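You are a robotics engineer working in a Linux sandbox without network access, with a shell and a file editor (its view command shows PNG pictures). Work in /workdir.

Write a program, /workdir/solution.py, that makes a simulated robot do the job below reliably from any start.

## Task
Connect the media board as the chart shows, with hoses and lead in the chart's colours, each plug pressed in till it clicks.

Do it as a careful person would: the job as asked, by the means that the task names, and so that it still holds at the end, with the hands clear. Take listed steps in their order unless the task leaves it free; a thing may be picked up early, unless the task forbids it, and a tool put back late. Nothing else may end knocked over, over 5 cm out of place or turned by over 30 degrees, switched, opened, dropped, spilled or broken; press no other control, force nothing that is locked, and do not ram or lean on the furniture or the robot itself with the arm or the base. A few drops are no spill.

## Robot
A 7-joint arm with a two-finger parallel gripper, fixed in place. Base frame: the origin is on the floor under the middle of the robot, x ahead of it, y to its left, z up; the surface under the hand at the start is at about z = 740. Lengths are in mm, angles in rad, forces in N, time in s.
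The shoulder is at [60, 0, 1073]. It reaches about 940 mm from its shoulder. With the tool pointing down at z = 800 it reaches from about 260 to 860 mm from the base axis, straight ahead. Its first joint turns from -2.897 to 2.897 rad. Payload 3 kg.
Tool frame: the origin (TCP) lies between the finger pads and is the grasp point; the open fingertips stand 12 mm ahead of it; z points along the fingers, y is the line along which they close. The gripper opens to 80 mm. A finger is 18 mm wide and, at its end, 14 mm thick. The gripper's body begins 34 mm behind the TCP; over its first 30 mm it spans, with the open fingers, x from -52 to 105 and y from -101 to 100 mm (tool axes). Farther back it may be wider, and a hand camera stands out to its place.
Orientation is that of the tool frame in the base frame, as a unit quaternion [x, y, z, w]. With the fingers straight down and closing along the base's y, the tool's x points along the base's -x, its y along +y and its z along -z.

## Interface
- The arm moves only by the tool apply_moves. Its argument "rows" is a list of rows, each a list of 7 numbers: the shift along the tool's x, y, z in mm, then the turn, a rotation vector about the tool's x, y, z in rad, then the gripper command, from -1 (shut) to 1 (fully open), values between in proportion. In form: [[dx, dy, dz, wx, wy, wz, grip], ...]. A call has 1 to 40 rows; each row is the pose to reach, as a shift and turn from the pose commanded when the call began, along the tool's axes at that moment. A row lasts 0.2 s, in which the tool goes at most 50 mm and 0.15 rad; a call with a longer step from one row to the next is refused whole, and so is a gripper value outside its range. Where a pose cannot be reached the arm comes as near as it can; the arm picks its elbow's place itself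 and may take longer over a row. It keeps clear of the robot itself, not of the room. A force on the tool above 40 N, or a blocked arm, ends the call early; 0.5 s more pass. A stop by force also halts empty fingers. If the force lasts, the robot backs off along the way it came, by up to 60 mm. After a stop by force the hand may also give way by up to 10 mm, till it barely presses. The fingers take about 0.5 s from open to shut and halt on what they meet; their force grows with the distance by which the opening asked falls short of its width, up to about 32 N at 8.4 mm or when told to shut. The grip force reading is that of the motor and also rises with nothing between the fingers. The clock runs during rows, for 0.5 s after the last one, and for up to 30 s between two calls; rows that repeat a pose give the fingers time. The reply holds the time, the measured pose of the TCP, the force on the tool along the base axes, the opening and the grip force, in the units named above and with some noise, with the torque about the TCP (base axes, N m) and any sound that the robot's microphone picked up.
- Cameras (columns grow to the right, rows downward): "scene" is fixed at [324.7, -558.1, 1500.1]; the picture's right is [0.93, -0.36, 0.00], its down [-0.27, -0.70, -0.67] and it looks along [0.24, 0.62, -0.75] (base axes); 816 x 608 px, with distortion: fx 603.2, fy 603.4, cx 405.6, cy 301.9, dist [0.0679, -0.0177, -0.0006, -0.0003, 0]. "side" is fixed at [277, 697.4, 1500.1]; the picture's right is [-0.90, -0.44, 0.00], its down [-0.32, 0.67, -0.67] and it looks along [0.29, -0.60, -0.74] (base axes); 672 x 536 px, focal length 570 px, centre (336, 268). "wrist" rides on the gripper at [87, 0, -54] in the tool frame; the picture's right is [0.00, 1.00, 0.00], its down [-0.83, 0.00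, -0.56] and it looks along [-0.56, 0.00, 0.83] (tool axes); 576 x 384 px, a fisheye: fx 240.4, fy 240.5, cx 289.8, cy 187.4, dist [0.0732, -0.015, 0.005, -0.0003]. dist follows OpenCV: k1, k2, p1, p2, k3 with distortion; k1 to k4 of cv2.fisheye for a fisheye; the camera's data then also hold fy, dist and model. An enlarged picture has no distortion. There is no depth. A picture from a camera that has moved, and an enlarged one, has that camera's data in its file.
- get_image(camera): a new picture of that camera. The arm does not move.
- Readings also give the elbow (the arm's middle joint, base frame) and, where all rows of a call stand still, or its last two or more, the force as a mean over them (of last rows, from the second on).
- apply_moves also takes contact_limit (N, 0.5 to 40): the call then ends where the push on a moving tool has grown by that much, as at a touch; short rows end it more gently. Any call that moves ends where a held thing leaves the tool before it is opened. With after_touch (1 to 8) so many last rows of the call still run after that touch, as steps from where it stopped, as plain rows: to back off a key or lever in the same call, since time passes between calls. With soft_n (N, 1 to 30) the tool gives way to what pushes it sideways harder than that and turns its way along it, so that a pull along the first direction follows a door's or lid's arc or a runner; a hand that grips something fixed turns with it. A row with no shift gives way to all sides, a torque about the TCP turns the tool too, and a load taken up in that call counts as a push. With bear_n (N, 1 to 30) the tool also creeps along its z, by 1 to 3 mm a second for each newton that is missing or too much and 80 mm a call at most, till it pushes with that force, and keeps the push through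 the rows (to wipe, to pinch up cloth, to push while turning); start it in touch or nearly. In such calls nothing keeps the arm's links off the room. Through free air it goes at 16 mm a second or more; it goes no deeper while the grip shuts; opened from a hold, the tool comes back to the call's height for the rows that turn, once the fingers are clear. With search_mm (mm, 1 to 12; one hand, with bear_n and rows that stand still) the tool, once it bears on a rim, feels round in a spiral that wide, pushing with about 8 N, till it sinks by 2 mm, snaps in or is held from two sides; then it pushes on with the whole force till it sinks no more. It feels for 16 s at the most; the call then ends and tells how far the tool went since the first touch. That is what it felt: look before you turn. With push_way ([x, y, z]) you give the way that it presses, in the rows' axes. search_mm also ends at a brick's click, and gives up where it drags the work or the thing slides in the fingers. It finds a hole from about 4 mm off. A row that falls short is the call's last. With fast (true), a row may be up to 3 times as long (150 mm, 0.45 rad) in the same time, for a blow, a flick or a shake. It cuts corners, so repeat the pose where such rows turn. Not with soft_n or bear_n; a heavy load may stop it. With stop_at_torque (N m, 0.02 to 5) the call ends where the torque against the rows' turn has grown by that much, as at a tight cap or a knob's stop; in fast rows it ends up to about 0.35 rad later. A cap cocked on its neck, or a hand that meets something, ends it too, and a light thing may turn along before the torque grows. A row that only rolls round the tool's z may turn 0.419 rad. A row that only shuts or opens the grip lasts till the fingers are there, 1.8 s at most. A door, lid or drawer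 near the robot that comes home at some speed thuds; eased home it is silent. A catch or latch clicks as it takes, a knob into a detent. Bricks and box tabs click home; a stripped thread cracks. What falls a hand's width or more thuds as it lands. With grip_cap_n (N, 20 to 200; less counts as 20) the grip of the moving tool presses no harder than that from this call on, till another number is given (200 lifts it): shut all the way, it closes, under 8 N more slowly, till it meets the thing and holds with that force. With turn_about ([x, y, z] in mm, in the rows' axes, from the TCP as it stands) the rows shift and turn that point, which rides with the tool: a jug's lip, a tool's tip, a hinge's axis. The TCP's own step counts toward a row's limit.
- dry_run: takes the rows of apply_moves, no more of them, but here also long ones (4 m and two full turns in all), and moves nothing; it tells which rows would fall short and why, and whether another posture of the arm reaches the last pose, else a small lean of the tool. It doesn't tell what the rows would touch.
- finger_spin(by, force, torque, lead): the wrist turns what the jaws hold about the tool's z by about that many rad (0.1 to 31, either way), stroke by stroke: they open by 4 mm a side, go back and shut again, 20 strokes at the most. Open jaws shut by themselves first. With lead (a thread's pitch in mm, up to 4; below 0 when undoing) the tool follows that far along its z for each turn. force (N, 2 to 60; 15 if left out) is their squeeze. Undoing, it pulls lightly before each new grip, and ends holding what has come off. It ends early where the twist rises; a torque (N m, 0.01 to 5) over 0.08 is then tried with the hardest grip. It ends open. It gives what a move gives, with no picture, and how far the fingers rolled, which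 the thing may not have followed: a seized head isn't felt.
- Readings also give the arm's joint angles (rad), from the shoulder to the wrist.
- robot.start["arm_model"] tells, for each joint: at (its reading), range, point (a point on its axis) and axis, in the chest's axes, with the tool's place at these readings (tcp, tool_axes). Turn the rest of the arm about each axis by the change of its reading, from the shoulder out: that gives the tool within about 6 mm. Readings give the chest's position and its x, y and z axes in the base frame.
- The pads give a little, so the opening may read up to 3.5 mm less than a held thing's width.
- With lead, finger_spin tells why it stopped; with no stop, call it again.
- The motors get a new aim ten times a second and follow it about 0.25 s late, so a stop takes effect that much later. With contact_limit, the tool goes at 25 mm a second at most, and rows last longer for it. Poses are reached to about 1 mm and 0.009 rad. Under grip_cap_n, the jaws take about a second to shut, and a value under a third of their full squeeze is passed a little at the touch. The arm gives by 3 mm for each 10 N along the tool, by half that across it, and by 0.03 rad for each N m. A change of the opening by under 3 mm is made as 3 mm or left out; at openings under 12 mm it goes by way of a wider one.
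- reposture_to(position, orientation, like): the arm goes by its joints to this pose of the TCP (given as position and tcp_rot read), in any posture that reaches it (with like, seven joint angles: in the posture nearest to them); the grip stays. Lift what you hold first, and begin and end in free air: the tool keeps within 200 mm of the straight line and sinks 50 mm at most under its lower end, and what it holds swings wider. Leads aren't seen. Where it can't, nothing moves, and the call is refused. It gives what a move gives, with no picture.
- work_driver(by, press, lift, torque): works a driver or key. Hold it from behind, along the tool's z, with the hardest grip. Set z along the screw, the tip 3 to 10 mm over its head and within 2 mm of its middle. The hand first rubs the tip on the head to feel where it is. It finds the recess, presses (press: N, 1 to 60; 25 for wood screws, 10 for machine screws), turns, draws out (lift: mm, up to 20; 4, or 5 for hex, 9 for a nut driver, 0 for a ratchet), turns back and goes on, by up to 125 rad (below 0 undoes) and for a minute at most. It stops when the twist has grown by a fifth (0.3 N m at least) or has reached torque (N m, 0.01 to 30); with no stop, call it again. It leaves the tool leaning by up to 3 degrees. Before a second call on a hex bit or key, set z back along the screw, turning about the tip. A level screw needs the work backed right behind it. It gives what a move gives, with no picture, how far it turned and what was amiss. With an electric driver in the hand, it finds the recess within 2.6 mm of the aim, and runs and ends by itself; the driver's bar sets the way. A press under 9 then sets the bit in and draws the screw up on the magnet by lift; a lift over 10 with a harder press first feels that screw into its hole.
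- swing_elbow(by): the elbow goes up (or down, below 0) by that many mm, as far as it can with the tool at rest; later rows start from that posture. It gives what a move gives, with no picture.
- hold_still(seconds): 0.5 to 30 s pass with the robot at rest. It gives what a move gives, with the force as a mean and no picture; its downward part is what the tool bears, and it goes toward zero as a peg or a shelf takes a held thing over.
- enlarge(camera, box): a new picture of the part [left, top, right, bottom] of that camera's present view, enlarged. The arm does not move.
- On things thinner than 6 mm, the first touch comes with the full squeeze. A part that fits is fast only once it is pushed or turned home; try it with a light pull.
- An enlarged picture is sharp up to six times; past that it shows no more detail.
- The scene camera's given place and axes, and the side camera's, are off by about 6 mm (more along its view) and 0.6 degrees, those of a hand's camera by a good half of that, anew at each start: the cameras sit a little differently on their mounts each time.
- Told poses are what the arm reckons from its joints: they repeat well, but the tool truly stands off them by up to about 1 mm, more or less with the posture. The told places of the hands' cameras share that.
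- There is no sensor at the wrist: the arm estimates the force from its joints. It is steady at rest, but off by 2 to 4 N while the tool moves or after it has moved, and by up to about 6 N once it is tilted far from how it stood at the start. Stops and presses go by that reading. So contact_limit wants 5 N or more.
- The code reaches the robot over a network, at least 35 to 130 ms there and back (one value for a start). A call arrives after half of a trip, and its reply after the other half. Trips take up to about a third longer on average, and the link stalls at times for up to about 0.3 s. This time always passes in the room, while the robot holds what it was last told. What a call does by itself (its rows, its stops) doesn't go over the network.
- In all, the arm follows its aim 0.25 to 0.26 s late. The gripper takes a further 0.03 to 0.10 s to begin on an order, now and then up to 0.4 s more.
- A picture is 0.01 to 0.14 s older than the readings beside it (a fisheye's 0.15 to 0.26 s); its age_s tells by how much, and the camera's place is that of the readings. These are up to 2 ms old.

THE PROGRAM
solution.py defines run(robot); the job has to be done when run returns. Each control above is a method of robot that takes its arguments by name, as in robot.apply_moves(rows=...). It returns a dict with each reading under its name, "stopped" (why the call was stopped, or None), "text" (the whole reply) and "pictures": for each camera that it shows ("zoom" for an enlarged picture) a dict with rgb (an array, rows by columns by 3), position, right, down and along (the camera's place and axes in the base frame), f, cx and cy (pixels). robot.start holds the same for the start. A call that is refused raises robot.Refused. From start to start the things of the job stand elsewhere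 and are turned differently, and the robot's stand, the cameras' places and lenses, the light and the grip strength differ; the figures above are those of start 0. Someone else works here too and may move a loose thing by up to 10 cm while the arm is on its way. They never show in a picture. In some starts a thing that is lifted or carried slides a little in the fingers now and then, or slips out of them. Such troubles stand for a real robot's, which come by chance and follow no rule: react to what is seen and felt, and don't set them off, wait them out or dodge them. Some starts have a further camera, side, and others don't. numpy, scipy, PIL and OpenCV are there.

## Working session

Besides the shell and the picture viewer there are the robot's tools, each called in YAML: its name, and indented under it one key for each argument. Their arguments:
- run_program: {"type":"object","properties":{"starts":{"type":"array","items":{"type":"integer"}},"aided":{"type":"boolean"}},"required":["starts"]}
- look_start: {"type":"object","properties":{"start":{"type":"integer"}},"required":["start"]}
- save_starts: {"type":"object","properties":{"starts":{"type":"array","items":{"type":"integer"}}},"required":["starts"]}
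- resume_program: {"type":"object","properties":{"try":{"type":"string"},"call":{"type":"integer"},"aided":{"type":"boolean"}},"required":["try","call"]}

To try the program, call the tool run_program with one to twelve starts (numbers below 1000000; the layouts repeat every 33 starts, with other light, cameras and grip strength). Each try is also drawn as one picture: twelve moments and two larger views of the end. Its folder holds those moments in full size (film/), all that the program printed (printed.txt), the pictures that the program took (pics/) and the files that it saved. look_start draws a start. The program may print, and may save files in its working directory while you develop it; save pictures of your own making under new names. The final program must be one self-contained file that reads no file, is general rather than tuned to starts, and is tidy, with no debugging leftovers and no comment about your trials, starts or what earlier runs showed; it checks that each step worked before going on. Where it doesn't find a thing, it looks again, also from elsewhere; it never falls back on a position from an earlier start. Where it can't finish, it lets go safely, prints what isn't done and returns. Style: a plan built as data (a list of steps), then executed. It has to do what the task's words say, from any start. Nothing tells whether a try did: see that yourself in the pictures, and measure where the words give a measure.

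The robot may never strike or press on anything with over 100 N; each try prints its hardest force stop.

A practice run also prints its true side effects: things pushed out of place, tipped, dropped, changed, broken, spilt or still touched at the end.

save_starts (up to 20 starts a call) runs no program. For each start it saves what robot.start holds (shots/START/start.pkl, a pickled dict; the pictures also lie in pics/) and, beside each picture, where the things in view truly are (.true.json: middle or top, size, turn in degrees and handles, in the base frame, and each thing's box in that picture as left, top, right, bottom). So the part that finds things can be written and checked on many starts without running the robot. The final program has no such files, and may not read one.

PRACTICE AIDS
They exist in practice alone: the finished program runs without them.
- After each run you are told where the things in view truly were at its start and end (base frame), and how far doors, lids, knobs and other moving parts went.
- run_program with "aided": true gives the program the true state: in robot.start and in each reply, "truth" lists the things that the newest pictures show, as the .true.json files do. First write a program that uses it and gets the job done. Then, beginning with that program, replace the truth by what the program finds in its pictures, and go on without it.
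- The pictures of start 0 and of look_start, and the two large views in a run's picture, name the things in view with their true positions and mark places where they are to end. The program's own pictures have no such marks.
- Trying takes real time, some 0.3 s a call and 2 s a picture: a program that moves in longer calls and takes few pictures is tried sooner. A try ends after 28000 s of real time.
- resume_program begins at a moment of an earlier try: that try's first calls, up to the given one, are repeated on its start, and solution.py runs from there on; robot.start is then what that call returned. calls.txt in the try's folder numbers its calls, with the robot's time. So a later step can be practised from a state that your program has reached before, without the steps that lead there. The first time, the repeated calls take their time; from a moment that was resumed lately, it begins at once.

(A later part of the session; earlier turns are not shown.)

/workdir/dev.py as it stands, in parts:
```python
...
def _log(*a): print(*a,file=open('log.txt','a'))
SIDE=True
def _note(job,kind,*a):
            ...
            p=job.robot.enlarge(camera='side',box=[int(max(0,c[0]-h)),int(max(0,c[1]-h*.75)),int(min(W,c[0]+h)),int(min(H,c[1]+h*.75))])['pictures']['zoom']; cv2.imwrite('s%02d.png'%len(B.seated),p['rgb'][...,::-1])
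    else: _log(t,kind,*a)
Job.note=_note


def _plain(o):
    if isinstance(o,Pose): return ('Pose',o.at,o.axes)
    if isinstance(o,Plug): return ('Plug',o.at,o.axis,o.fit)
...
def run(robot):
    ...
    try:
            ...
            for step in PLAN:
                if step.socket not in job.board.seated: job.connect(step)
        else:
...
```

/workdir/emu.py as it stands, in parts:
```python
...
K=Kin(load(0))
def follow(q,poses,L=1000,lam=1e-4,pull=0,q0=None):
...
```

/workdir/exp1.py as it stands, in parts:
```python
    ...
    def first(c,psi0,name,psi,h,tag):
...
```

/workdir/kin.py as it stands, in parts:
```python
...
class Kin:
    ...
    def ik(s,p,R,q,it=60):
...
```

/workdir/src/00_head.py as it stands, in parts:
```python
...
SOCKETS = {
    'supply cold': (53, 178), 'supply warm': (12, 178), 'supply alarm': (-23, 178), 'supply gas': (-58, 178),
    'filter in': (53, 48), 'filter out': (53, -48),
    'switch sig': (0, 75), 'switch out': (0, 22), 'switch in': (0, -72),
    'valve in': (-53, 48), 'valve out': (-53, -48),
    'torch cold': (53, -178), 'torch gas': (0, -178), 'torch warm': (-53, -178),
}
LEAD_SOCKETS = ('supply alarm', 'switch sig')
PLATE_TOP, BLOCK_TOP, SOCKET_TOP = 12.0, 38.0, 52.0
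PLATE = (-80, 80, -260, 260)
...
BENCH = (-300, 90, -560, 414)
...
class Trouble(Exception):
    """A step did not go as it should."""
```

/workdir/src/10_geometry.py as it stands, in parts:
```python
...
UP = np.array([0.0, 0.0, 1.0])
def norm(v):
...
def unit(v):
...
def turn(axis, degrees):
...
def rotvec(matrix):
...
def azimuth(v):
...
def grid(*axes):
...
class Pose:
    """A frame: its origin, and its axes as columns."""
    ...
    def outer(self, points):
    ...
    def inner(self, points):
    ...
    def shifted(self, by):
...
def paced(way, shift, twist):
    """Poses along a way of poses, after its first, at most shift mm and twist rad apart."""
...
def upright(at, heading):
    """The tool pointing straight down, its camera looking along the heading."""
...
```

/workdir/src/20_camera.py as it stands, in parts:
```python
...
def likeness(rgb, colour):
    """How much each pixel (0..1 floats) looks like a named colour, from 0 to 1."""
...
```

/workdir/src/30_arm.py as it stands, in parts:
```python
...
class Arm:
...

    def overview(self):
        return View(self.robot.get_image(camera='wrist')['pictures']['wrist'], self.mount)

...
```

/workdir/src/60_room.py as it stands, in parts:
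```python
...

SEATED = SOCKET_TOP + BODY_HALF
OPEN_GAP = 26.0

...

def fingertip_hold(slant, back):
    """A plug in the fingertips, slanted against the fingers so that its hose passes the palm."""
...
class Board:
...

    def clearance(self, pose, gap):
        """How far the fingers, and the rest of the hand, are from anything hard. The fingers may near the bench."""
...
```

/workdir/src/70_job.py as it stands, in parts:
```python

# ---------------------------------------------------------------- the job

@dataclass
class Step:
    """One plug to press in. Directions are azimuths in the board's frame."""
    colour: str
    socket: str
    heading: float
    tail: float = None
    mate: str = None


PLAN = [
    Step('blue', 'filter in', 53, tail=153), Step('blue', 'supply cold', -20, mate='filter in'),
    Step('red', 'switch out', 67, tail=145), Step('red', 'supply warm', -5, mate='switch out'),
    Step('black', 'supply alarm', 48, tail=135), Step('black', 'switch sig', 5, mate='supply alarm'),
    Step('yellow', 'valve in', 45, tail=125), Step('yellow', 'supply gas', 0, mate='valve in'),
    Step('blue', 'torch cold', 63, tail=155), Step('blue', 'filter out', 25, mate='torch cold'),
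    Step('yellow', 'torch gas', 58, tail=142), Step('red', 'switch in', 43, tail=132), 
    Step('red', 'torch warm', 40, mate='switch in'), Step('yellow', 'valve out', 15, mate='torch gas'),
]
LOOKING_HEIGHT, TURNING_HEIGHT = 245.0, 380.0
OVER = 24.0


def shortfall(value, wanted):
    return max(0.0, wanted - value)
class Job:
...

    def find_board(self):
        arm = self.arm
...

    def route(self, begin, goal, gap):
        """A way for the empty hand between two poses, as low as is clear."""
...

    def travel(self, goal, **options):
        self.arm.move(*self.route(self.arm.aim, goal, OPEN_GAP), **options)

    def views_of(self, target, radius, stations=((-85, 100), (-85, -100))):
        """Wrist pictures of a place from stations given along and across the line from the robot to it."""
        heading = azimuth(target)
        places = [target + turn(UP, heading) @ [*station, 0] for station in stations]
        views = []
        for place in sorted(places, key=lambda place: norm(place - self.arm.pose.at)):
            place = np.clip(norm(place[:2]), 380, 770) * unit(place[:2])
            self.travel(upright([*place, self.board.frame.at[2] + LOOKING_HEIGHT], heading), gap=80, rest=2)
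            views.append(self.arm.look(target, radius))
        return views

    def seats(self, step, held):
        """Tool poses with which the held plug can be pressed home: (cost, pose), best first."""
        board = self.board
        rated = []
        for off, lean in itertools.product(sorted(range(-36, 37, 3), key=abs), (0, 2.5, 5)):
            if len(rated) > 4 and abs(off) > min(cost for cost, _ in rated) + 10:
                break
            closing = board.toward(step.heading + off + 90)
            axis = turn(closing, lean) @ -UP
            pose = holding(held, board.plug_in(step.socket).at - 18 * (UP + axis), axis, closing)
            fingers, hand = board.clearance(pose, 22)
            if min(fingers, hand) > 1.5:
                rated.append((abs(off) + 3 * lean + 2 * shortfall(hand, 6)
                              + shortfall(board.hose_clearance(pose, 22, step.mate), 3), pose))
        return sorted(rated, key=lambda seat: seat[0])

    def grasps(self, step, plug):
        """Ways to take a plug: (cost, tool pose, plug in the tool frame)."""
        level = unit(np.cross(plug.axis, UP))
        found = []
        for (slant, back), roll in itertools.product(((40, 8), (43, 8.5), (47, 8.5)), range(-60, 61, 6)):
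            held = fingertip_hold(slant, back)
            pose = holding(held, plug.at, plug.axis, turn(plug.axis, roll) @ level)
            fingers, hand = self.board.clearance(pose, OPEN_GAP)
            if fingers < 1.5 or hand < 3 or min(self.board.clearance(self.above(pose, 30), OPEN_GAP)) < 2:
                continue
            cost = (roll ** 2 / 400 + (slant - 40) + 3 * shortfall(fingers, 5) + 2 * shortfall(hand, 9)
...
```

View /workdir/tmp/a.png

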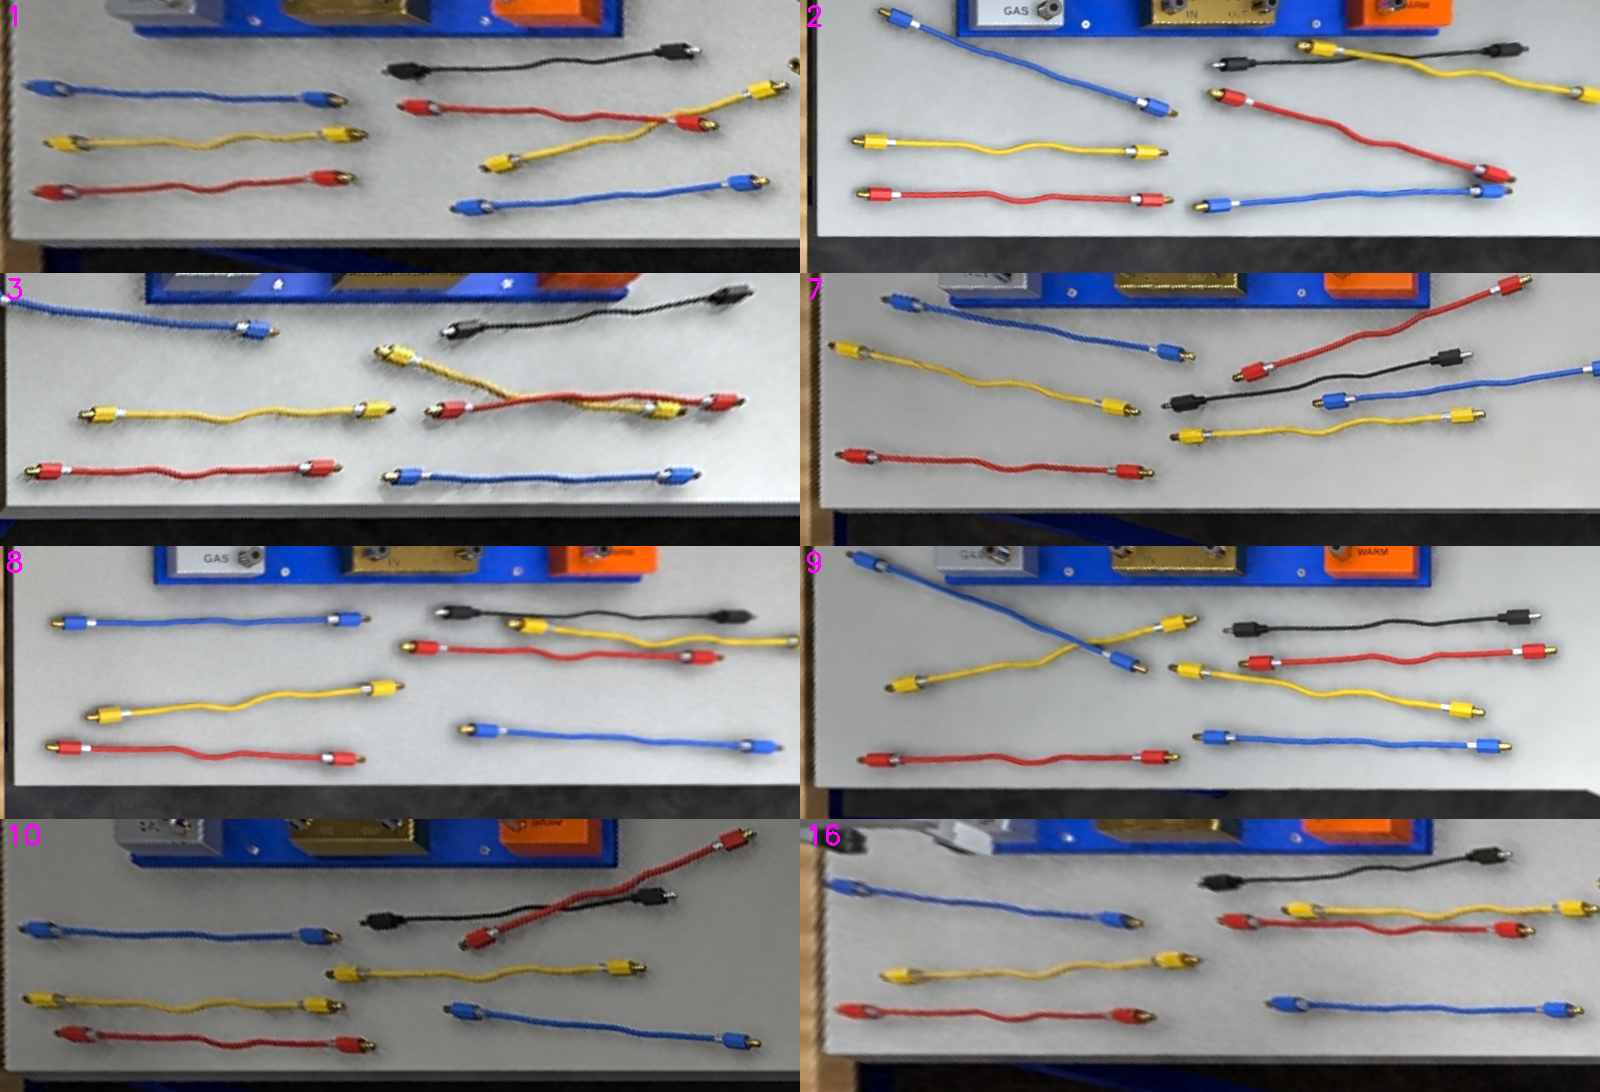

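View /workdir/tmp/b.png

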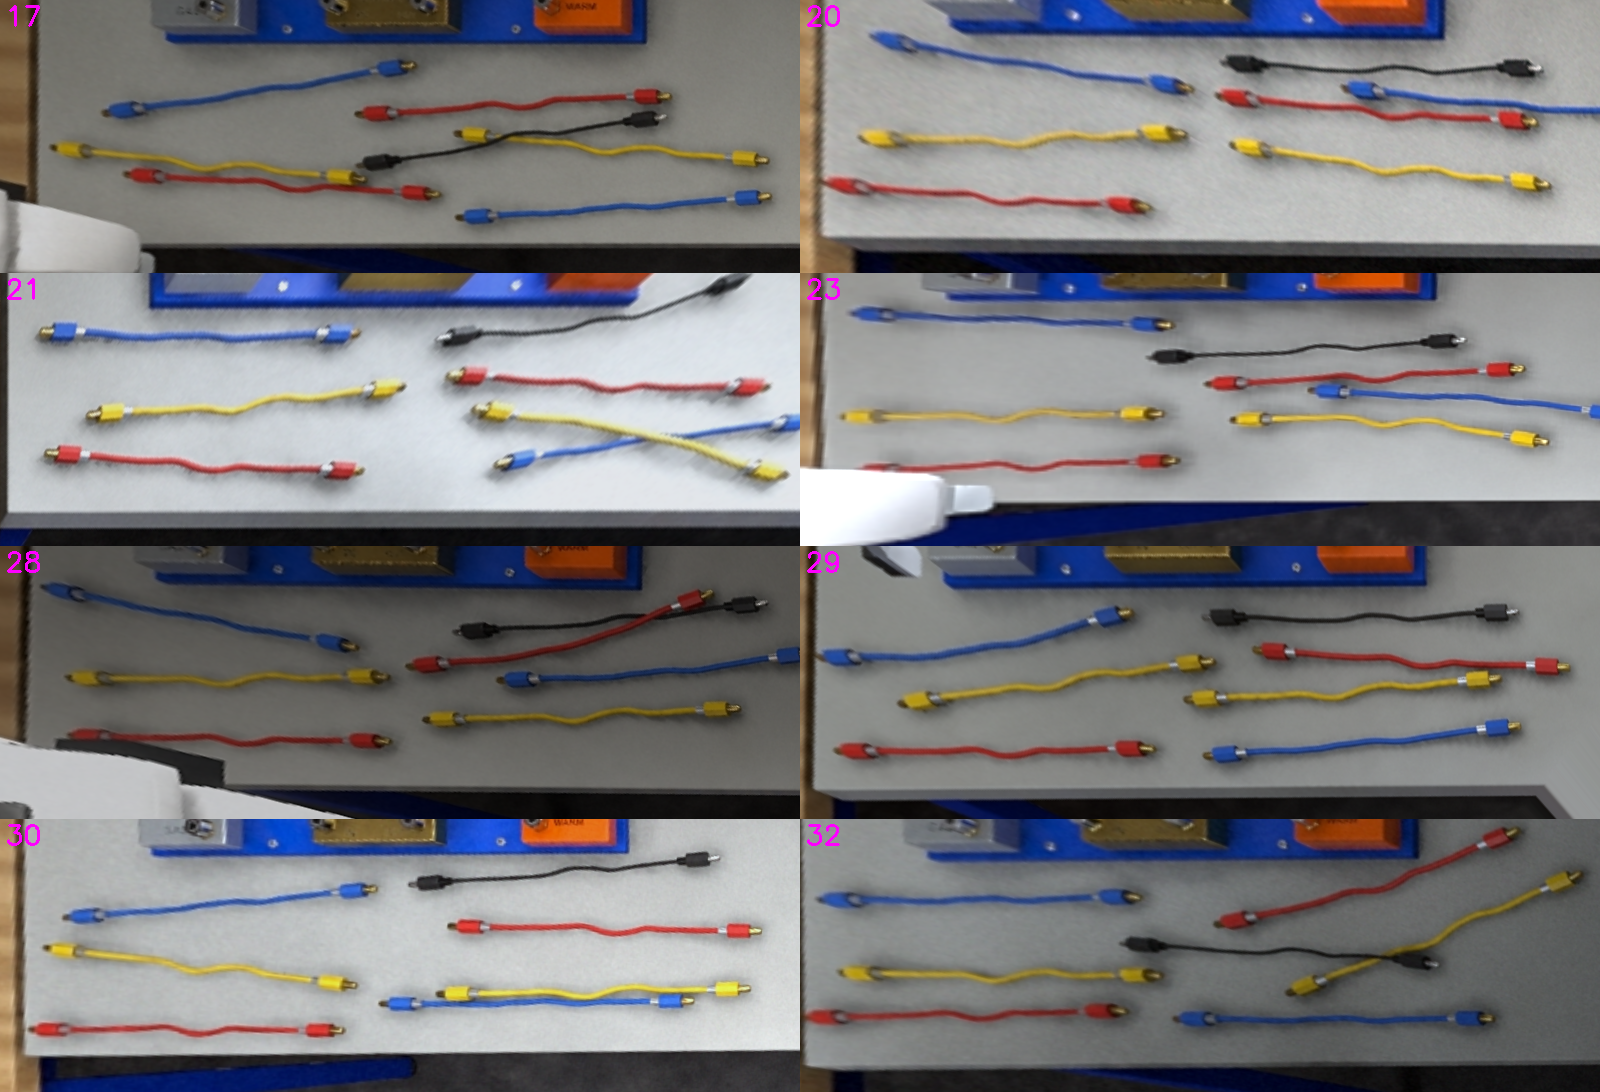

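```bash
cd /workdir && cp -r src src_v1 && python3 - <<'EOF'
s=open('src/30_arm.py').read()
s=s.replace('''    def overview(self)''','''    def unwind(self, pose, elbow=0.0):
        """Goes by the joints to a pose in free air, with the wrist untwisted and the elbow swung by that many rad."""
        like = [np.radians(azimuth(pose.at)) - elbow, 0.3, elbow, 1.9, 0.0, 0.9, 0.0]
        self.read(self.robot.reposture_to(position=pose.at.tolist(), like=like,
                                          orientation=Rotation.from_matrix(pose.axes).as_quat().tolist()))
        self.aim = self.pose

    def overview(self)''')
open('src/30_arm.py','w').write(s)

s=open('src/60_room.py').read()
s=s.replace('''def fingertip_hold(''','''def leaning(held, at, heading, tilt=0, side=0):
    """The tool pose that holds a plug tip down with this heading, its hose end then tilted toward a side."""
    tipped = turn(toward(side + 90), tilt)
    return holding(held, at, tipped @ -UP, tipped @ toward(heading + 90))


def above(pose, distance):
    """The pose raised as steeply as the plane between the fingers allows."""
    closing = pose.axes[:, 1]
    return pose.shifted(distance * unit(UP - closing[2] * closing))


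def fingertip_hold(''')
s=s.replace('''    def clearance(self''','''    def clutter(self, views, plug, colour):
        """Points on top of the other hoses and plugs that lie on the bench around a plug."""
        x, y, _ = self.frame.inner(plug.at)
        span = np.arange(-170, 171, 2)
        cells = grid(x + span, y + span, [5])[:, :, 0]
        plan = self.frame.outer(cells)
        along = (plan - plug.at) @ plug.axis
        aside = norm(plan - plug.at - np.clip(along, -170, TIP_END)[..., None] * plug.axis)
        samples = [view.sample(plan, view.balanced()) for view in views]
        taken = np.zeros(along.shape, bool)
        for name in COLOURS:
            seen = np.min([likeness(rgb, name) for rgb in samples], axis=0) > 0.5
            taken |= seen & ((aside > 22) if name == colour else (aside > 12) | (along < COLLAR_END - 6))
        taken &= (cells[..., 0] > BENCH[0] + 4) & (cells[..., 1] < BENCH[3] - 4) & (self.height_over(plan) > 0)
        taken = cv2.morphologyEx(taken.astype(np.uint8), cv2.MORPH_OPEN, np.ones((2, 2)))
        thick = cv2.morphologyEx(taken, cv2.MORPH_OPEN, np.ones((6, 6)))
        return np.vstack([plan[taken > 0] + UP, plan[thick > 0] + 9 * UP])

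    def clearance(self''')
open('src/60_room.py','w').write(s)
s=open('src/00_head.py').read()
s=s.replace("LEAD_SOCKETS = ('supply alarm', 'switch sig')\n","COLOURS = ('blue', 'red', 'yellow', 'black')\n")
open('src/00_head.py','w').write(s)

old=open('src/70_job.py').read()
finding=old[old.index("    def find_board"):old.index("    def route")]
open('src/65_ways.py','w').write('''

# ---------------------------------------------------------------- planning the hand's ways

OVER = 24.0
FLAT_HOLDS = ((37, 7), (40, 8), (43, 8.5), (46, 8.5))
STEEP_HOLDS = ((65, 4), (90, 0))


@dataclass
class Step:
    """One plug to press in. Directions are azimuths in the board's frame.

    The hand looks along the heading as it presses. For a hose's first plug, tail tells where the other end is
    to come to rest; for its second plug, mate names the socket of the first.
    """
    colour: str
    socket: str
    heading: float
    tail: float = None
    mate: str = None


@dataclass
class Grasp:
    """A way to take a plug: the tool's pose, the plug in the tool frame, and how awkward it is."""
    plug: Plug
    pose: Pose
    held: Plug
    cost: float


def shortfall(value, wanted):
    return max(0.0, wanted - value)


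def route(board, begin, goal):
    """A way for the empty hand between two poses, as low as is clear."""
    count = int(max(3, norm(goal.at - begin.at) / 35, abs(heading_and_lean(goal)[0] - heading_and_lean(begin)[0]) / 18))
    direct = [blend(begin, goal, part) for part in np.linspace(0, 1, count + 1)]
    for height in (0, 120, 170, 220, 270):
        way = [pose.shifted(UP * shortfall(pose.at[2], board.frame.at[2] + height)) for pose in direct]
        if all(min(board.clearance(pose, OPEN_GAP)) > 15 and board.hose_clearance(pose, OPEN_GAP) > 22 for pose in way[1:-1]):
            break
    return way + [goal]


def grasps(board, step, plug, clutter, holds=FLAT_HOLDS):
    """The ways to take a plug that leave the hand clear of hard things, best first."""
    plug = board.settled(plug)
    heading = wrist_heading(azimuth(-plug.axis), plug.at)
    behind = (plug.at - clutter) @ plug.axis
    covered = behind[(behind > 20) & (norm(np.cross(plug.at - clutter, plug.axis)) < 8)].min(initial=170)
    found = []
    for (slant, back), roll in itertools.product(holds, range(-72, 73, 6)):
        held = fingertip_hold(slant, back)
        pose = holding(held, plug.at, plug.axis, turn(plug.axis, roll) @ toward(heading + 90))
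        fingers, hand = board.clearance(pose, OPEN_GAP)
        if fingers < 1.5 or hand < 3 or min(board.clearance(above(pose, 30), OPEN_GAP)) < 2:
            continue
        crowding = shortfall(hand_distances(pose.inner(clutter), OPEN_GAP).min(initial=9), 2)
        cost = (roll ** 2 / 400 + abs(slant - 39) + 3 * shortfall(fingers, 5) + 2 * shortfall(hand, 9) + 12 * crowding
                + shortfall(board.hose_clearance(pose, OPEN_GAP), 0))
        if step.mate:
            pivot = board.mouth(step.mate)
            swing = azimuth(board.mouth(step.socket) - pivot) % 360 - azimuth(plug.at - pivot) % 360
            cost += 0.15 * abs(step.heading - heading + roll - 2 * swing)
        else:
            cost += 0.03 * abs(heading - 70) + 0.15 * (170 - covered)
        found.append(Grasp(plug, pose, held, cost))
    return sorted(found, key=lambda grasp: grasp.cost)


def seats(board, step, held):
    """Tool poses with which the held plug is home in its socket, best first."""
    rated = []
    for off, lean in itertools.product(sorted(range(-36, 37, 3), key=abs), (0, 2, 4)):
        if len(rated) > 4 and abs(off) > min(cost for cost, _ in rated) + 10:
            break
        closing = board.toward(step.heading + off + 90)
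        axis = turn(closing, lean) @ -UP
        pose = holding(held, board.plug_in(step.socket).at - 18 * (UP + axis), axis, closing)
        fingers, hand = board.clearance(pose, RELEASE_GAP)
        if min(fingers, hand) > 1.5:
            rated.append((abs(off) + 3 * lean + 2 * shortfall(hand, 6)
                          + shortfall(board.hose_clearance(pose, RELEASE_GAP, step.mate), 3), pose))
    return [pose for _, pose in sorted(rated, key=lambda seat: seat[0])]


def first_way(board, step, grasp, seat):
    """Lifts a hose by one plug, bends it aside, and sets its tail down while the plug comes over the socket.

    A hose keeps the way that it was first bent. So the plug is rolled while it is still level, and only then
    set upright: the tail then hangs beside the hand and lands in front of the board.
    """
    held, mouth = grasp.held, board.mouth(step.socket)
    lying = wrist_heading(azimuth(-grasp.plug.axis), grasp.plug.at)
    tail = azimuth(board.toward(step.tail)) % 360
    roll = min(tail - heading_and_lean(seat)[0], 85)
    pivot = board.frame.outer([-130, 0.5 * SOCKETS[step.socket][1] + 110, 320])
    side = azimuth(pivot) + 50
    way = [above(grasp.pose, 25)]
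    way += [leaning(held, grasp.plug.at + ahead * toward(lying) + height * UP, lying, 90, lying)
            for ahead, height in ((30, 110), (90, 200), (160, 295))]
    way += [leaning(held, pivot - 130 * toward(heading), heading, 90, heading)
            for heading in np.linspace(lying, side, 2 + int(abs(side - lying) / 35))]
    station = pivot - 130 * toward(side)
    top = mouth + 50 * toward(tail)
    top = np.array([*unit(top[:2]) * max(norm(top[:2]), 700), board.frame.at[2] + 385])
    way += [leaning(held, station + onward * (top - station), side - part * roll, tilt, side)
            for part, tilt, onward in ((0.5, 85, 0), (0.9, 70, 0), (1.1, 50, 0.15), (1.1, 10, 0.6))]
    way += [leaning(held, top, heading - roll, 10, heading) for heading in np.linspace(side, tail, 4)[1:]]
    way += [leaning(held, mouth + out * toward(tail) + height * UP, tail - roll, tilt, tail)
            for out, height, tilt in ((65, 240, 10), (60, 120, 10), (30, 70, 5), (8, 42, 0))]
    return way + [seat.shifted(OVER * UP)]


def second_way(board, step, grasp, seat):
    """Swings the free plug round its seated mate and brings it over the socket."""
    over = seat.shifted(45 * UP)
    lifted = above(grasp.pose, 40)
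    pivot = board.frame.inner(board.mouth(step.mate))
    ends = board.frame.inner([lifted.at, over.at]) - pivot
    way = [above(grasp.pose, 25), lifted]
    for part in np.linspace(0, 1, 7):
        angle = np.interp(part, [0, 1], [azimuth(end) % 360 for end in ends])
        place = pivot + np.interp(part, [0, 1], norm(ends[:, :2])) * toward(angle)
        way.append(Pose(board.frame.outer([*place[:2], 135 if part else 110]), blend(lifted, over, part).axes))
    return way + [over, seat.shifted(OVER * UP)]


def clearing_way(board, grasp, clutter):
    """Draws a plug out to the open bench and lays it down there; None if there is no room."""
    x, y, _ = board.frame.inner(grasp.plug.at)
    onward = 1 if grasp.plug.axis[1] > 0 else -1
    places = board.frame.outer(grid(np.arange(-250, -140, 10), np.clip(y + onward * np.arange(20, 130, 10), -470, 370),
                                    [BODY_RADIUS + 1.5]).reshape(-1, 3))
    room = norm(places[:, None] - clutter).min(1, initial=45)
    place = places[np.argmax(room - 0.1 * norm(places - grasp.plug.at))]
    axis = unit((grasp.plug.axis + (place - grasp.plug.at) / 200) * [1, 1, 0])
    laid = holding(grasp.held, place, axis, np.cross(axis, UP))
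    lifted = above(grasp.pose, 45)
    return [above(grasp.pose, 25), lifted, laid.shifted((lifted.at - laid.at) * UP), above(laid, 25), laid]
''')
open('src/70_job.py','w').write('''

# ---------------------------------------------------------------- the job

PLAN = [
    Step('blue', 'filter in', 53, tail=153), Step('blue', 'supply cold', -15, mate='filter in'),
    Step('red', 'switch out', 67, tail=148), Step('red', 'supply warm', -5, mate='switch out'),
    Step('black', 'supply alarm', 48, tail=145), Step('black', 'switch sig', 5, mate='supply alarm'),
    Step('yellow', 'valve in', 45, tail=130), Step('yellow', 'supply gas', 0, mate='valve in'),
    Step('blue', 'torch cold', 63, tail=157), Step('blue', 'filter out', 30, mate='torch cold'),
    Step('red', 'switch in', 43, tail=138), Step('yellow', 'torch gas', 58, tail=148),
    Step('red', 'torch warm', 40, mate='switch in'), Step('yellow', 'valve out', 15, mate='torch gas'),
]
LOOKING_HEIGHT = 245.0
TRIES = 5


class Job:
    def __init__(self, robot):
        self.robot = robot
        self.arm = Arm(robot)
        self.board = None
        self.way_back = []
        self.tried = []

'''+finding+'''    def travel(self, goal, **options):
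        self.arm.move(*route(self.board, self.arm.aim, goal), **options)

    def views_of(self, target, radius):
        """Two wrist pictures of a place, from left and right of the line from the robot to it."""
        arm, heading = self.arm, azimuth(target)
        places = [target + turn(UP, heading) @ [-85, aside, 0] for aside in (100, -100)]
        views = []
        for place in sorted(places, key=lambda place: norm(place - arm.pose.at)):
            place = np.clip(norm(place[:2]), 400, 770) * unit(place[:2])
            station = upright([*place, self.board.frame.at[2] + LOOKING_HEIGHT], heading)
            self.travel(station, gap=80, rest=2)
            if abs(arm.joints[2]) > 0.6 or abs(arm.joints[4]) > 1.0:
                self.note('unwind', arm.joints)
                arm.unwind(station)
                self.note('unwound', arm.joints)
            views.append(arm.look(target, radius))
        return views

    def sightings(self, step):
        """Looks at one place after another for the step's plug; yields the views and the plugs that may be it."""
        board = self.board
        y = SOCKETS[step.mate or step.socket][1]
        if step.mate:
            expected = board.frame.inner(board.hoses[step.mate][-1])
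            zones = [(*expected[:2], 80, 65), *((x, y + aside, 125, 80) for x in (-170, 50) for aside in (130, -130))]
        else:
            zones = sorted(((-170, middle, 175, 23) for middle in (280, -30, -340)), key=lambda zone: -zone[1] * y)
            zones += [(40, middle, 150, 65) for middle in (300, 0, -300)]
        for x, y, half, top in zones:
            views = self.views_of(board.frame.outer([x, y, top / 3]), min(half + 35, 170))
            plugs = Sight(views, step.colour).plugs(board.frame, (max(x - half, BENCH[0]), y - half, 5), (x + half, y + half, top),
                                                    board.unlikely)
            self.note('plugs', views, plugs, step)
            yield views, [plug for plug in plugs if plug.fit > 0.57 and self.belongs(step, plug)]

    def belongs(self, step, plug):
        """Whether a plug of the right colour can be the one that the step needs."""
        board = self.board
        if any(norm(plug.at - board.plug_in(socket).at) < 20 for socket in board.seated):
            return False
        if not step.mate:
            return True
        out = plug.at - board.mouth(step.mate)
        last = sum(other.colour == step.colour and other.socket not in board.seated for other in PLAN) == 1
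        return norm(out) < 300 if last else norm(out) < 255 and unit(out) @ plug.axis > 0.1 and plug.axis[2] < -0.25

    def feasible(self, options, way_of):
        """The first of the (grasp, views, clutter) options that the arm can carry out, with its way onward."""
        arm, board = self.arm, self.board
        refused = []
        for grasp, views, clutter in options:
            if len(refused) > 11 or any(grasp.plug is other.plug and norm(rotvec(other.pose.axes.T @ grasp.pose.axes)) < 0.25
                                        for other in refused):
                continue
            way = way_of(grasp, clutter)
            if not way or min(min(board.clearance(pose, 15)) for pose in way[1:-1]) < 4:
                continue
            if arm.reaches(*route(board, arm.aim, above(grasp.pose, 70))[::2], grasp.pose, *way):
                return grasp, views, way
            self.note('unreachable')
            refused.append(grasp)
        return None

    def choose(self, step):
        """Finds the step's plug, and picks a grasp and a way to the socket. A plug that lies too tight is drawn out."""
        board = self.board

        def to_socket(grasp, _):
            for seat in seats(board, step, grasp.held)[:1]:
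                return (second_way if step.mate else first_way)(board, step, grasp, seat) + [seat]

        def ranked(seen, holds):
            options = [(grasp, views, clutter) for plug, views, clutter in seen for grasp in grasps(board, step, plug, clutter, holds)]
            for grasp, _, _ in options:
                grasp.cost += 25 * sum(norm(grasp.pose.outer([0, 0, -60]) - pose.outer([0, 0, -60])) < 15 for pose in self.tried)
            return sorted(options, key=lambda option: option[0].cost)

        seen, awkward = [], []
        for views, plugs in self.sightings(step):
            here = [(plug, views, board.clutter(views, plug, step.colour)) for plug in plugs]
            options = ranked(here, FLAT_HOLDS)
            self.note('costs', [round(option[0].cost) for option in options[:6]])
            easy = [option for option in options if step.mate or option[0].cost < 25]
            choice = self.feasible(easy, to_socket)
            if choice:
                return choice
            seen, awkward = seen + here, awkward + options[len(easy):]
            if seen and step.mate:
                break
        if not seen:
            raise Trouble('its plug was not found')
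        choice = self.feasible(sorted((option for option in awkward if option[0].cost < 75), key=lambda option: option[0].cost), to_socket)
        if choice:
            return choice
        choice = self.feasible(ranked(seen, STEEP_HOLDS), lambda grasp, clutter: clearing_way(board, grasp, clutter))
        if not choice:
            raise Trouble('its plug lies where it cannot be taken')
        grasp, views, way = choice
        self.take(step, grasp, views)
        self.carry(way[:-1])
        self.way_back = way[-2:]
        raise Trouble('its plug had to be drawn clear first')

    def lower(self, pose):
        """Brings the hand down the last bit; it stops at a touch."""
        self.arm.move(above(pose, 3), step=6, contact_limit=10)
        self.arm.move(pose, step=1.5, contact_limit=10, pressing=True)

    def take(self, step, grasp, views):
        """Checks from close by that the plug is still there, and grips it."""
        arm, board = self.arm, self.board
        self.travel(above(grasp.pose, 70), gap=OPEN_GAP, rest=2)
        close = arm.look(grasp.plug.at, 55)
        plug = Sight([*views, close], step.colour).refine(grasp.plug, board.unlikely)
        near = Sight([close], step.colour).score(plug.at[None], plug.axis[None], 1.2)[0]
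        self.note('plugs', [*views, close], [plug], step)
        self.note('near', round(near, 2), round(grasp.cost), round(heading_and_lean(grasp.pose)[0]), np.degrees(np.arcsin(grasp.held.axis[0])))
        if near < 0.45:
            raise Trouble('its plug is no longer where it was seen')
        self.tried.append(grasp.pose)
        plug = board.settled(plug)
        pose = holding(grasp.held, plug.at, plug.axis, grasp.pose.axes[:, 1])
        arm.move(above(pose, 22))
        self.lower(pose)
        self.note('down', pose)
        arm.move(arm.aim, gap=0)
        if not self.holds():
            raise Trouble('the fingers did not get the plug')
        self.way_back = [above(pose, 1)]

    def holds(self):
        return self.arm.grip == -1 and 11.5 < self.arm.gap < 16.5

    def carry(self, way):
        """Moves the held plug along a way, and keeps the way back."""
        try:
            self.arm.move(*way, step=30, rest=2)
        finally:
            got = np.argmin([norm(pose.at - self.arm.pose.at) + 100 * norm(rotvec(pose.axes.T @ self.arm.pose.axes)) for pose in way])
            self.way_back = way[got::-1] + self.way_back
        if not self.holds():
            raise Trouble('the plug slipped out of the fingers')

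    def plug_in_hand(self, step, held):
        """Measures where the plug sits in the fingers."""
        arm = self.arm
        view = arm.look(arm.pose.outer(held.at + 3 * held.axis), 33)
        view.pose = arm.eye @ arm.mount
        seen = Sight([view], step.colour).held(held)
        self.note('held', view, seen, held, step)
        return seen

    def press(self, seat):
        """Presses the held plug toward its seat; tells whether it clicked."""
        arm = self.arm
        rim = seat.shifted((TIP_END - BODY_HALF) * UP)
        arm.move(rim.shifted(7 * UP), step=15)
        arm.move(rim.shifted(3 * UP))
        for depth in (7, 18, 22, 25, 28):
            reply = arm.move(rim.shifted(-depth * UP), step=3, rest=1, pressing=True)
            self.note('press', rim, depth, reply)
            clicked = 'snap' in reply['text']
            on_rim = arm.pose.at[2] > rim.at[2] - 2 and arm.force[2] > 9
            if clicked or on_rim or reply['stopped'] or arm.force[2] > 31:
                break
        arm.move(arm.pose, step=4, pressing=True)
        return clicked

    def insert(self, step, held):
        arm, board = self.arm, self.board
        for _ in range(3):
            held = self.plug_in_hand(step, held)
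            seat = next((seat for seat in seats(board, step, held)[:5] if arm.reaches(seat.shifted(OVER * UP), seat)), None)
            if seat is None:
                raise Trouble('the plug has turned too far in the fingers')
            self.note('seat', round(azimuth(seat.axes[:, 1]) - 90), np.degrees(seat.axes @ held.axis)[:2], np.array(board.clearance(seat, 22)), round(board.hose_clearance(seat, 22, step.mate), 0))
            if self.press(seat):
                return
            arm.move(seat.shifted(OVER * UP), step=5, rest=2)
            if not self.holds():
                break
        raise Trouble('the plug did not click')

    def connect(self, step):
        arm, board = self.arm, self.board
        grasp, views, way = self.choose(step)
        self.take(step, grasp, views)
        self.carry(way[:-1])
        self.insert(step, grasp.held)
        self.way_back = []
        board.seated[step.socket] = step.colour
        if step.mate:
            board.hoses[step.mate] = bow(board.plug_in(step.mate), board.plug_in(step.socket))
        else:
            tail = board.toward(step.tail - 6)
            resting = Plug(board.mouth(step.socket) + 200 * tail - 32 * UP, unit(tail - UP))
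            board.hoses[step.socket] = bow(board.plug_in(step.socket), resting)
        arm.move(arm.aim, gap=RELEASE_GAP, pressing=True)
        back = arm.aim.shifted(-70 * arm.aim.axes[:, 2])
        arm.move(back, back.shifted(20 * UP - 50 * back.axes[:, 2]))
        self.note('done', step)

    def let_go(self):
        """Puts a held plug back where it came from, opens the fingers and lifts them clear."""
        arm = self.arm
        way, self.way_back = self.way_back, []
        if self.holds() and len(way) > 1:
            try:
                arm.move(*way[:-1], step=30)
                self.lower(way[-1])
            except Trouble as trouble:
                print(f'While putting a plug down: {trouble}.')
        arm.move(arm.pose, gap=max(arm.gap, OPEN_GAP), pressing=True)
        arm.move(above(arm.pose, shortfall(self.board.height_over(arm.pose.at), 90)), pressing=True)

    def carry_out(self, step):
        """Does a step, trying it anew after trouble."""
        self.tried = []
        for _ in range(TRIES):
            if step.socket in self.board.seated or (step.mate and step.mate not in self.board.seated):
                return
            try:
                self.connect(step)
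            except (Trouble, self.robot.Refused) as trouble:
                print(f'{step.socket}: {trouble}.')
                self.note('TROUBLE', step.socket, trouble, self.arm.gap)
                self.let_go()

    def note(self, *what):
        pass


def run(robot):
    job = Job(robot)
    job.find_board()
    job.note('board')
    for step in PLAN:
        job.carry_out(step)
''')
s=open('src/60_room.py').read()
s=s.replace("SEATED = SOCKET_TOP + BODY_HALF\nOPEN_GAP = 26.0","OPEN_GAP, RELEASE_GAP = 26.0, 22.0")
open('src/60_room.py','w').write(s)
s=open('dev.py').read()
s=s.replace("if step.socket not in job.board.seated: job.connect(step)","job.carry_out(step)")
s=s.replace("    else: _log(t,kind,*a)\n","    else:\n        _log(t,kind,*a)\n        if kind=='TROUBLE':\n            _TR[0]+=1; cv2.imwrite('t%02d.png'%_TR[0],job.robot.get_image(camera='side' if 'side' in job.robot.start['pictures'] else 'scene')['pictures'].popitem()[1]['rgb'][...,::-1])\n            if _TR[0]>=MAXTR: raise RuntimeError('enough')\n").replace("SIDE=True","SIDE=True; _TR=[0]; MAXTR=4")
open('dev.py','w').write(s)
EOF
cat > t12.py <<'EOF'
from emu import *
import multiprocessing as mp
def ev(c):
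    txt=''; B=Board(Pose(np.array([*c,740.]),np.eye(3))); none=np.zeros((0,3))
    for step in PLAN:
        if step.mate: cur=B.hoses[step.mate]; P=[Plug(cur[-1]+22*unit(cur[-1]-cur[-2]),unit(cur[-1]-cur[-2]))]
        else: P=[Plug(B.frame.outer([x,y,7.5]),toward(a)) for x,y,a in ([(-110,340,90),(-260,50,-90),(-260,350,90)] if SOCKETS[step.socket][1]>0 and step.colour!='black' else [(-110,-380,-90),(-260,-60,90),(-260,-390,-90)])]
        txt+='\n%s %-12s'%(c,step.socket)
        for p in P:
            t=time.time(); g=grasps(B,step,p,none)[0]; seat=seats(B,step,g.held)[0]; w=(second_way if step.mate else first_way)(B,step,g,seat)+[seat]
            az=azimuth(p.at); s=upright(p.at*[.87,.87,0]+985*UP,az); q=K.ik(s.at,s.axes,[np.radians(az),.3,0,1.9,0,.9,0])[0][0]
            Q=follow(q,paced([*route(B,s,above(g.pose,70)),g.pose,*w],40,.15)); W=paced(w,15,.15)
            txt+=' | %s m%.1f q3 %.1f q5 %.1f cl %d hose %d'%('BAD' if Q[:,7].max()>3e-3 else 'ok ',np.minimum(Q[:,:7]-K.lo,K.hi-Q[:,:7]).min(),abs(Q[:,2]).max(),abs(Q[:,4]).max(),min(min(B.clearance(x,15)) for x in W[:-3]),min(99,*(B.hose_clearance(x,15,step.mate) for x in W)))
            if step.mate: txt+=' g %d slant %d cost %d ghose %d'%(heading_and_lean(g.pose)[0],np.degrees(np.arcsin(g.held.axis[0]))+.5,g.cost,B.hose_clearance(g.pose,26))
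        txt+=' seat h %d %s'%(heading_and_lean(seat)[0]+.5,np.round(B.clearance(seat,22)))
        B.seated[step.socket]=1
        if step.mate: B.hoses[step.mate]=bow(B.plug_in(step.mate),B.plug_in(step.socket))
        else: tail=toward(step.tail-6); B.hoses[step.socket]=bow(B.plug_in(step.socket),Plug(B.mouth(step.socket)+200*tail-32*UP,unit(tail-UP)))
    return txt
if __name__=='__main__':
    for r in mp.Pool(2).imap(ev,[(695,40),(695,240),(795,40),(795,190)]): print(r)
EOF
time python3 t12.py
```

```text
(695, 40) filter in    | ok  m0.6 q3 0.3 q5 1.4 cl 20 hose 99 | ok  m0.2 q3 0.5 q5 1.4 cl 20 hose 99 | ok  m0.4 q3 0.3 q5 1.9 cl 20 hose 99 seat h 53 [7. 6.]
(695, 40) supply cold  | ok  m0.5 q3 0.7 q5 0.8 cl 22 hose 99 g -10 slant 40 cost 19 ghose 0 seat h -14 [7. 6.]
(695, 40) switch out   | ok  m0.6 q3 0.3 q5 1.4 cl 20 hose 39 | ok  m0.2 q3 0.4 q5 1.4 cl 22 hose 39 | ok  m0.4 q3 0.5 q5 1.9 cl 22 hose 39 seat h 67 [7. 9.]
(695, 40) supply warm  | ok  m0.4 q3 0.6 q5 1.1 cl 22 hose 32 g -15 slant 40 cost 21 ghose 0 seat h -4 [ 6. 22.]
(695, 40) supply alarm | ok  m0.7 q3 0.4 q5 1.9 cl 18 hose -15 | ok  m0.1 q3 0.5 q5 1.9 cl 18 hose -15 | ok  m0.4 q3 0.7 q5 1.9 cl 18 hose -15 seat h 48 [ 7. 22.]
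(695, 40) switch sig   | ok  m0.1 q3 0.4 q5 0.4 cl 22 hose 0 g -63 slant 40 cost 35 ghose 0 seat h 5 [ 6. 16.]
(695, 40) valve in     | ok  m0.6 q3 0.3 q5 2.0 cl 20 hose 33 | ok  m0.2 q3 0.5 q5 2.0 cl 22 hose 33 | ok  m0.4 q3 0.4 q5 2.0 cl 22 hose 33 seat h 45 [ 7. 22.]
(695, 40) supply gas   | ok  m0.2 q3 0.5 q5 1.1 cl 22 hose 27 g -33 slant 40 cost 17 ghose 0 seat h 0 [ 7. 22.]
(695, 40) torch cold   | ok  m0.5 q3 0.3 q5 1.4 cl 22 hose 99 | ok  m0.1 q3 0.6 q5 1.3 cl 22 hose 99 | ok  m0.4 q3 0.6 q5 1.9 cl 22 hose 99 seat h 63 [ 7. 10.]
(695, 40) filter out   | ok  m0.5 q3 0.5 q5 1.4 cl 22 hose 4 g -6 slant 40 cost 26 ghose 0 seat h 30 [ 7. 13.]
(695, 40) switch in    | ok  m0.5 q3 0.3 q5 1.7 cl 20 hose -2 | ok  m0.1 q3 0.5 q5 1.8 cl 20 hose -2 | ok  m0.4 q3 0.6 q5 1.9 cl 20 hose -2 seat h 40 [7. 7.]
(695, 40) torch gas    | ok  m0.5 q3 0.5 q5 1.4 cl 22 hose 29 | ok  m0.1 q3 0.8 q5 1.5 cl 22 hose 29 | ok  m0.4 q3 0.6 q5 1.9 cl 22 hose 29 seat h 58 [ 7. 15.]
(695, 40) torch warm   | ok  m0.5 q3 0.2 q5 1.4 cl 22 hose -11 g -48 slant 40 cost 21 ghose 0 seat h 40 [ 6. 22.]
(695, 40) valve out    | ok  m0.4 q3 0.2 q5 2.4 cl 22 hose 3 g -15 slant 40 cost 16 ghose 0 seat h 15 [ 7. 20.]

(695, 240) filter in    | ok  m0.5 q3 1.0 q5 1.2 cl 20 hose 99 | ok  m0.5 q3 0.7 q5 1.2 cl 20 hose 99 | BAD m0.0 q3 1.6 q5 1.2 cl 20 hose 99 seat h 53 [7. 6.]
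(695, 240) supply cold  | ok  m0.6 q3 0.7 q5 0.6 cl 22 hose 99 g -10 slant 40 cost 19 ghose 0 seat h -14 [7. 6.]
(695, 240) switch out   | ok  m0.5 q3 0.4 q5 1.4 cl 20 hose 39 | ok  m0.5 q3 0.2 q5 1.5 cl 22 hose 39 | BAD m0.0 q3 1.6 q5 1.5 cl 22 hose 39 seat h 67 [7. 9.]
(695, 240) supply warm  | ok  m0.7 q3 0.7 q5 0.7 cl 22 hose 32 g -15 slant 40 cost 21 ghose 0 seat h -4 [ 6. 22.]
(695, 240) supply alarm | ok  m0.3 q3 0.8 q5 1.3 cl 18 hose -15 | ok  m0.2 q3 0.6 q5 1.7 cl 18 hose -15 | ok  m0.2 q3 1.1 q5 1.6 cl 18 hose -15 seat h 48 [ 7. 22.]
(695, 240) switch sig   | BAD m0.0 q3 0.3 q5 0.3 cl 22 hose 0 g -63 slant 40 cost 35 ghose 0 seat h 5 [ 6. 16.]
(695, 240) valve in     | ok  m0.2 q3 0.6 q5 1.2 cl 20 hose 33 | ok  m0.1 q3 0.8 q5 1.2 cl 22 hose 33 | BAD m0.0 q3 1.6 q5 1.2 cl 22 hose 33 seat h 45 [ 7. 22.]
(695, 240) supply gas   | ok  m0.6 q3 0.7 q5 0.5 cl 22 hose 27 g -33 slant 40 cost 17 ghose 0 seat h 0 [ 7. 22.]
(695, 240) torch cold   | ok  m0.6 q3 0.4 q5 1.3 cl 22 hose 99 | ok  m0.2 q3 0.6 q5 1.7 cl 22 hose 99 | ok  m0.2 q3 0.8 q5 1.6 cl 22 hose 99 seat h 63 [ 7. 10.]
(695, 240) filter out   | ok  m0.3 q3 0.6 q5 0.9 cl 22 hose 4 g -6 slant 40 cost 26 ghose 0 seat h 30 [ 7. 13.]
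(695, 240) switch in    | ok  m0.6 q3 0.4 q5 2.0 cl 20 hose -2 | ok  m0.2 q3 0.5 q5 2.0 cl 20 hose -2 | ok  m0.2 q3 0.8 q5 2.0 cl 20 hose -2 seat h 40 [7. 7.]
(695, 240) torch gas    | ok  m0.6 q3 0.4 q5 1.5 cl 22 hose 29 | ok  m0.2 q3 0.6 q5 1.7 cl 22 hose 29 | ok  m0.2 q3 0.8 q5 1.6 cl 22 hose 29 seat h 58 [ 7. 15.]
(695, 240) torch warm   | ok  m0.5 q3 0.5 q5 1.8 cl 22 hose -11 g -48 slant 40 cost 21 ghose 0 seat h 40 [ 6. 22.]
(695, 240) valve out    | BAD m0.0 q3 0.8 q5 1.2 cl 22 hose 3 g -15 slant 40 cost 16 ghose 0 seat h 15 [ 7. 20.]

(795, 40) filter in    | ok  m0.6 q3 1.1 q5 1.2 cl 20 hose 99 | ok  m0.4 q3 1.0 q5 1.2 cl 20 hose 99 | ok  m0.6 q3 1.0 q5 1.6 cl 20 hose 99 seat h 53 [7. 6.]
(795, 40) supply cold  | ok  m0.6 q3 0.6 q5 0.6 cl 22 hose 99 g -10 slant 40 cost 19 ghose 0 seat h -14 [7. 6.]
(795, 40) switch out   | ok  m0.8 q3 0.7 q5 1.2 cl 20 hose 39 | ok  m0.4 q3 0.5 q5 1.2 cl 22 hose 39 | ok  m0.7 q3 0.6 q5 1.6 cl 22 hose 39 seat h 67 [7. 9.]
(795, 40) supply warm  | ok  m0.5 q3 0.5 q5 0.7 cl 22 hose 32 g -15 slant 40 cost 21 ghose 0 seat h -4 [ 6. 22.]
(795, 40) supply alarm | ok  m0.5 q3 0.8 q5 1.2 cl 18 hose -15 | ok  m0.4 q3 1.0 q5 1.2 cl 18 hose -15 | ok  m0.5 q3 1.0 q5 1.6 cl 18 hose -15 seat h 48 [ 7. 22.]
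(795, 40) switch sig   | ok  m0.3 q3 0.3 q5 0.2 cl 22 hose 0 g -63 slant 40 cost 35 ghose 0 seat h 5 [ 6. 16.]
(795, 40) valve in     | ok  m0.7 q3 0.4 q5 1.6 cl 20 hose 33 | ok  m0.4 q3 0.3 q5 1.6 cl 22 hose 33 | ok  m0.7 q3 0.3 q5 1.6 cl 22 hose 33 seat h 45 [ 7. 22.]
(795, 40) supply gas   | ok  m0.3 q3 0.5 q5 0.7 cl 22 hose 27 g -33 slant 40 cost 17 ghose 0 seat h 0 [ 7. 22.]
(795, 40) torch cold   | ok  m0.5 q3 0.8 q5 1.2 cl 22 hose 99 | ok  m0.4 q3 0.9 q5 1.2 cl 22 hose 99 | ok  m0.4 q3 1.0 q5 1.6 cl 22 hose 99 seat h 63 [ 7. 10.]
(795, 40) filter out   | ok  m0.7 q3 0.4 q5 0.6 cl 22 hose 4 g -6 slant 40 cost 26 ghose 0 seat h 30 [ 7. 13.]
(795, 40) switch in    | ok  m0.8 q3 0.5 q5 1.2 cl 20 hose -2 | ok  m0.4 q3 0.6 q5 1.2 cl 20 hose -2 | ok  m0.7 q3 0.7 q5 1.6 cl 20 hose -2 seat h 40 [7. 7.]
(795, 40) torch gas    | ok  m0.8 q3 0.4 q5 1.2 cl 22 hose 29 | ok  m0.4 q3 0.5 q5 1.2 cl 22 hose 29 | ok  m0.7 q3 0.5 q5 1.6 cl 22 hose 29 seat h 58 [ 7. 15.]
(795, 40) torch warm   | ok  m0.8 q3 0.5 q5 0.8 cl 22 hose -11 g -48 slant 40 cost 21 ghose 0 seat h 40 [ 6. 22.]
(795, 40) valve out    | ok  m0.2 q3 0.8 q5 1.0 cl 22 hose 3 g -15 slant 40 cost 16 ghose 0 seat h 15 [ 7. 20.]

(795, 190) filter in    | ok  m0.5 q3 1.1 q5 1.2 cl 20 hose 99 | ok  m0.6 q3 0.9 q5 1.2 cl 20 hose 99 | BAD m0.0 q3 2.4 q5 1.6 cl 20 hose 99 seat h 53 [7. 6.]
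(795, 190) supply cold  | ok  m0.4 q3 0.6 q5 0.5 cl 22 hose 99 g -10 slant 40 cost 19 ghose 0 seat h -14 [7. 6.]
(795, 190) switch out   | ok  m0.6 q3 1.0 q5 1.2 cl 20 hose 39 | ok  m0.6 q3 0.7 q5 1.2 cl 22 hose 39 | BAD m0.0 q3 2.3 q5 1.7 cl 22 hose 39 seat h 67 [7. 9.]
(795, 190) supply warm  | ok  m0.6 q3 0.6 q5 0.6 cl 22 hose 32 g -15 slant 40 cost 21 ghose 0 seat h -4 [ 6. 22.]
(795, 190) supply alarm | ok  m0.5 q3 0.8 q5 1.2 cl 18 hose -15 | BAD m0.3 q3 0.8 q5 1.4 cl 18 hose -15 | ok  m0.5 q3 1.0 q5 1.5 cl 18 hose -15 seat h 48 [ 7. 22.]
(795, 190) switch sig   | BAD m0.1 q3 0.3 q5 0.6 cl 22 hose 0 g -63 slant 40 cost 35 ghose 0 seat h 5 [ 6. 16.]
(795, 190) valve in     | ok  m0.4 q3 0.7 q5 1.2 cl 20 hose 33 | ok  m0.4 q3 0.7 q5 1.2 cl 22 hose 33 | BAD m0.0 q3 2.4 q5 2.0 cl 22 hose 33 seat h 45 [ 7. 22.]
(795, 190) supply gas   | ok  m0.6 q3 0.6 q5 0.5 cl 22 hose 27 g -33 slant 40 cost 17 ghose 0 seat h 0 [ 7. 22.]
(795, 190) torch cold   | ok  m0.6 q3 0.8 q5 1.2 cl 22 hose 99 | ok  m0.4 q3 0.9 q5 1.4 cl 22 hose 99 | ok  m0.5 q3 1.1 q5 1.5 cl 22 hose 99 seat h 63 [ 7. 10.]
(795, 190) filter out   | ok  m0.6 q3 0.4 q5 0.6 cl 22 hose 4 g -6 slant 40 cost 26 ghose 0 seat h 30 [ 7. 13.]
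(795, 190) switch in    | ok  m0.6 q3 0.8 q5 1.2 cl 20 hose -2 | ok  m0.4 q3 0.8 q5 1.4 cl 20 hose -2 | ok  m0.5 q3 1.0 q5 1.5 cl 20 hose -2 seat h 40 [7. 7.]
(795, 190) torch gas    | ok  m0.8 q3 0.4 q5 1.2 cl 22 hose 29 | ok  m0.4 q3 0.5 q5 1.4 cl 22 hose 29 | ok  m0.5 q3 0.7 q5 1.5 cl 22 hose 29 seat h 58 [ 7. 15.]
(795, 190) torch warm   | ok  m0.6 q3 0.7 q5 0.8 cl 22 hose -11 g -48 slant 40 cost 21 ghose 0 seat h 40 [ 6. 22.]
(795, 190) valve out    | ok  m0.2 q3 0.4 q5 0.7 cl 22 hose 3 g -15 slant 40 cost 16 ghose 0 seat h 15 [ 7. 20.]
real	0m20.654s
user	0m39.535s
sys	0m0.154s
```

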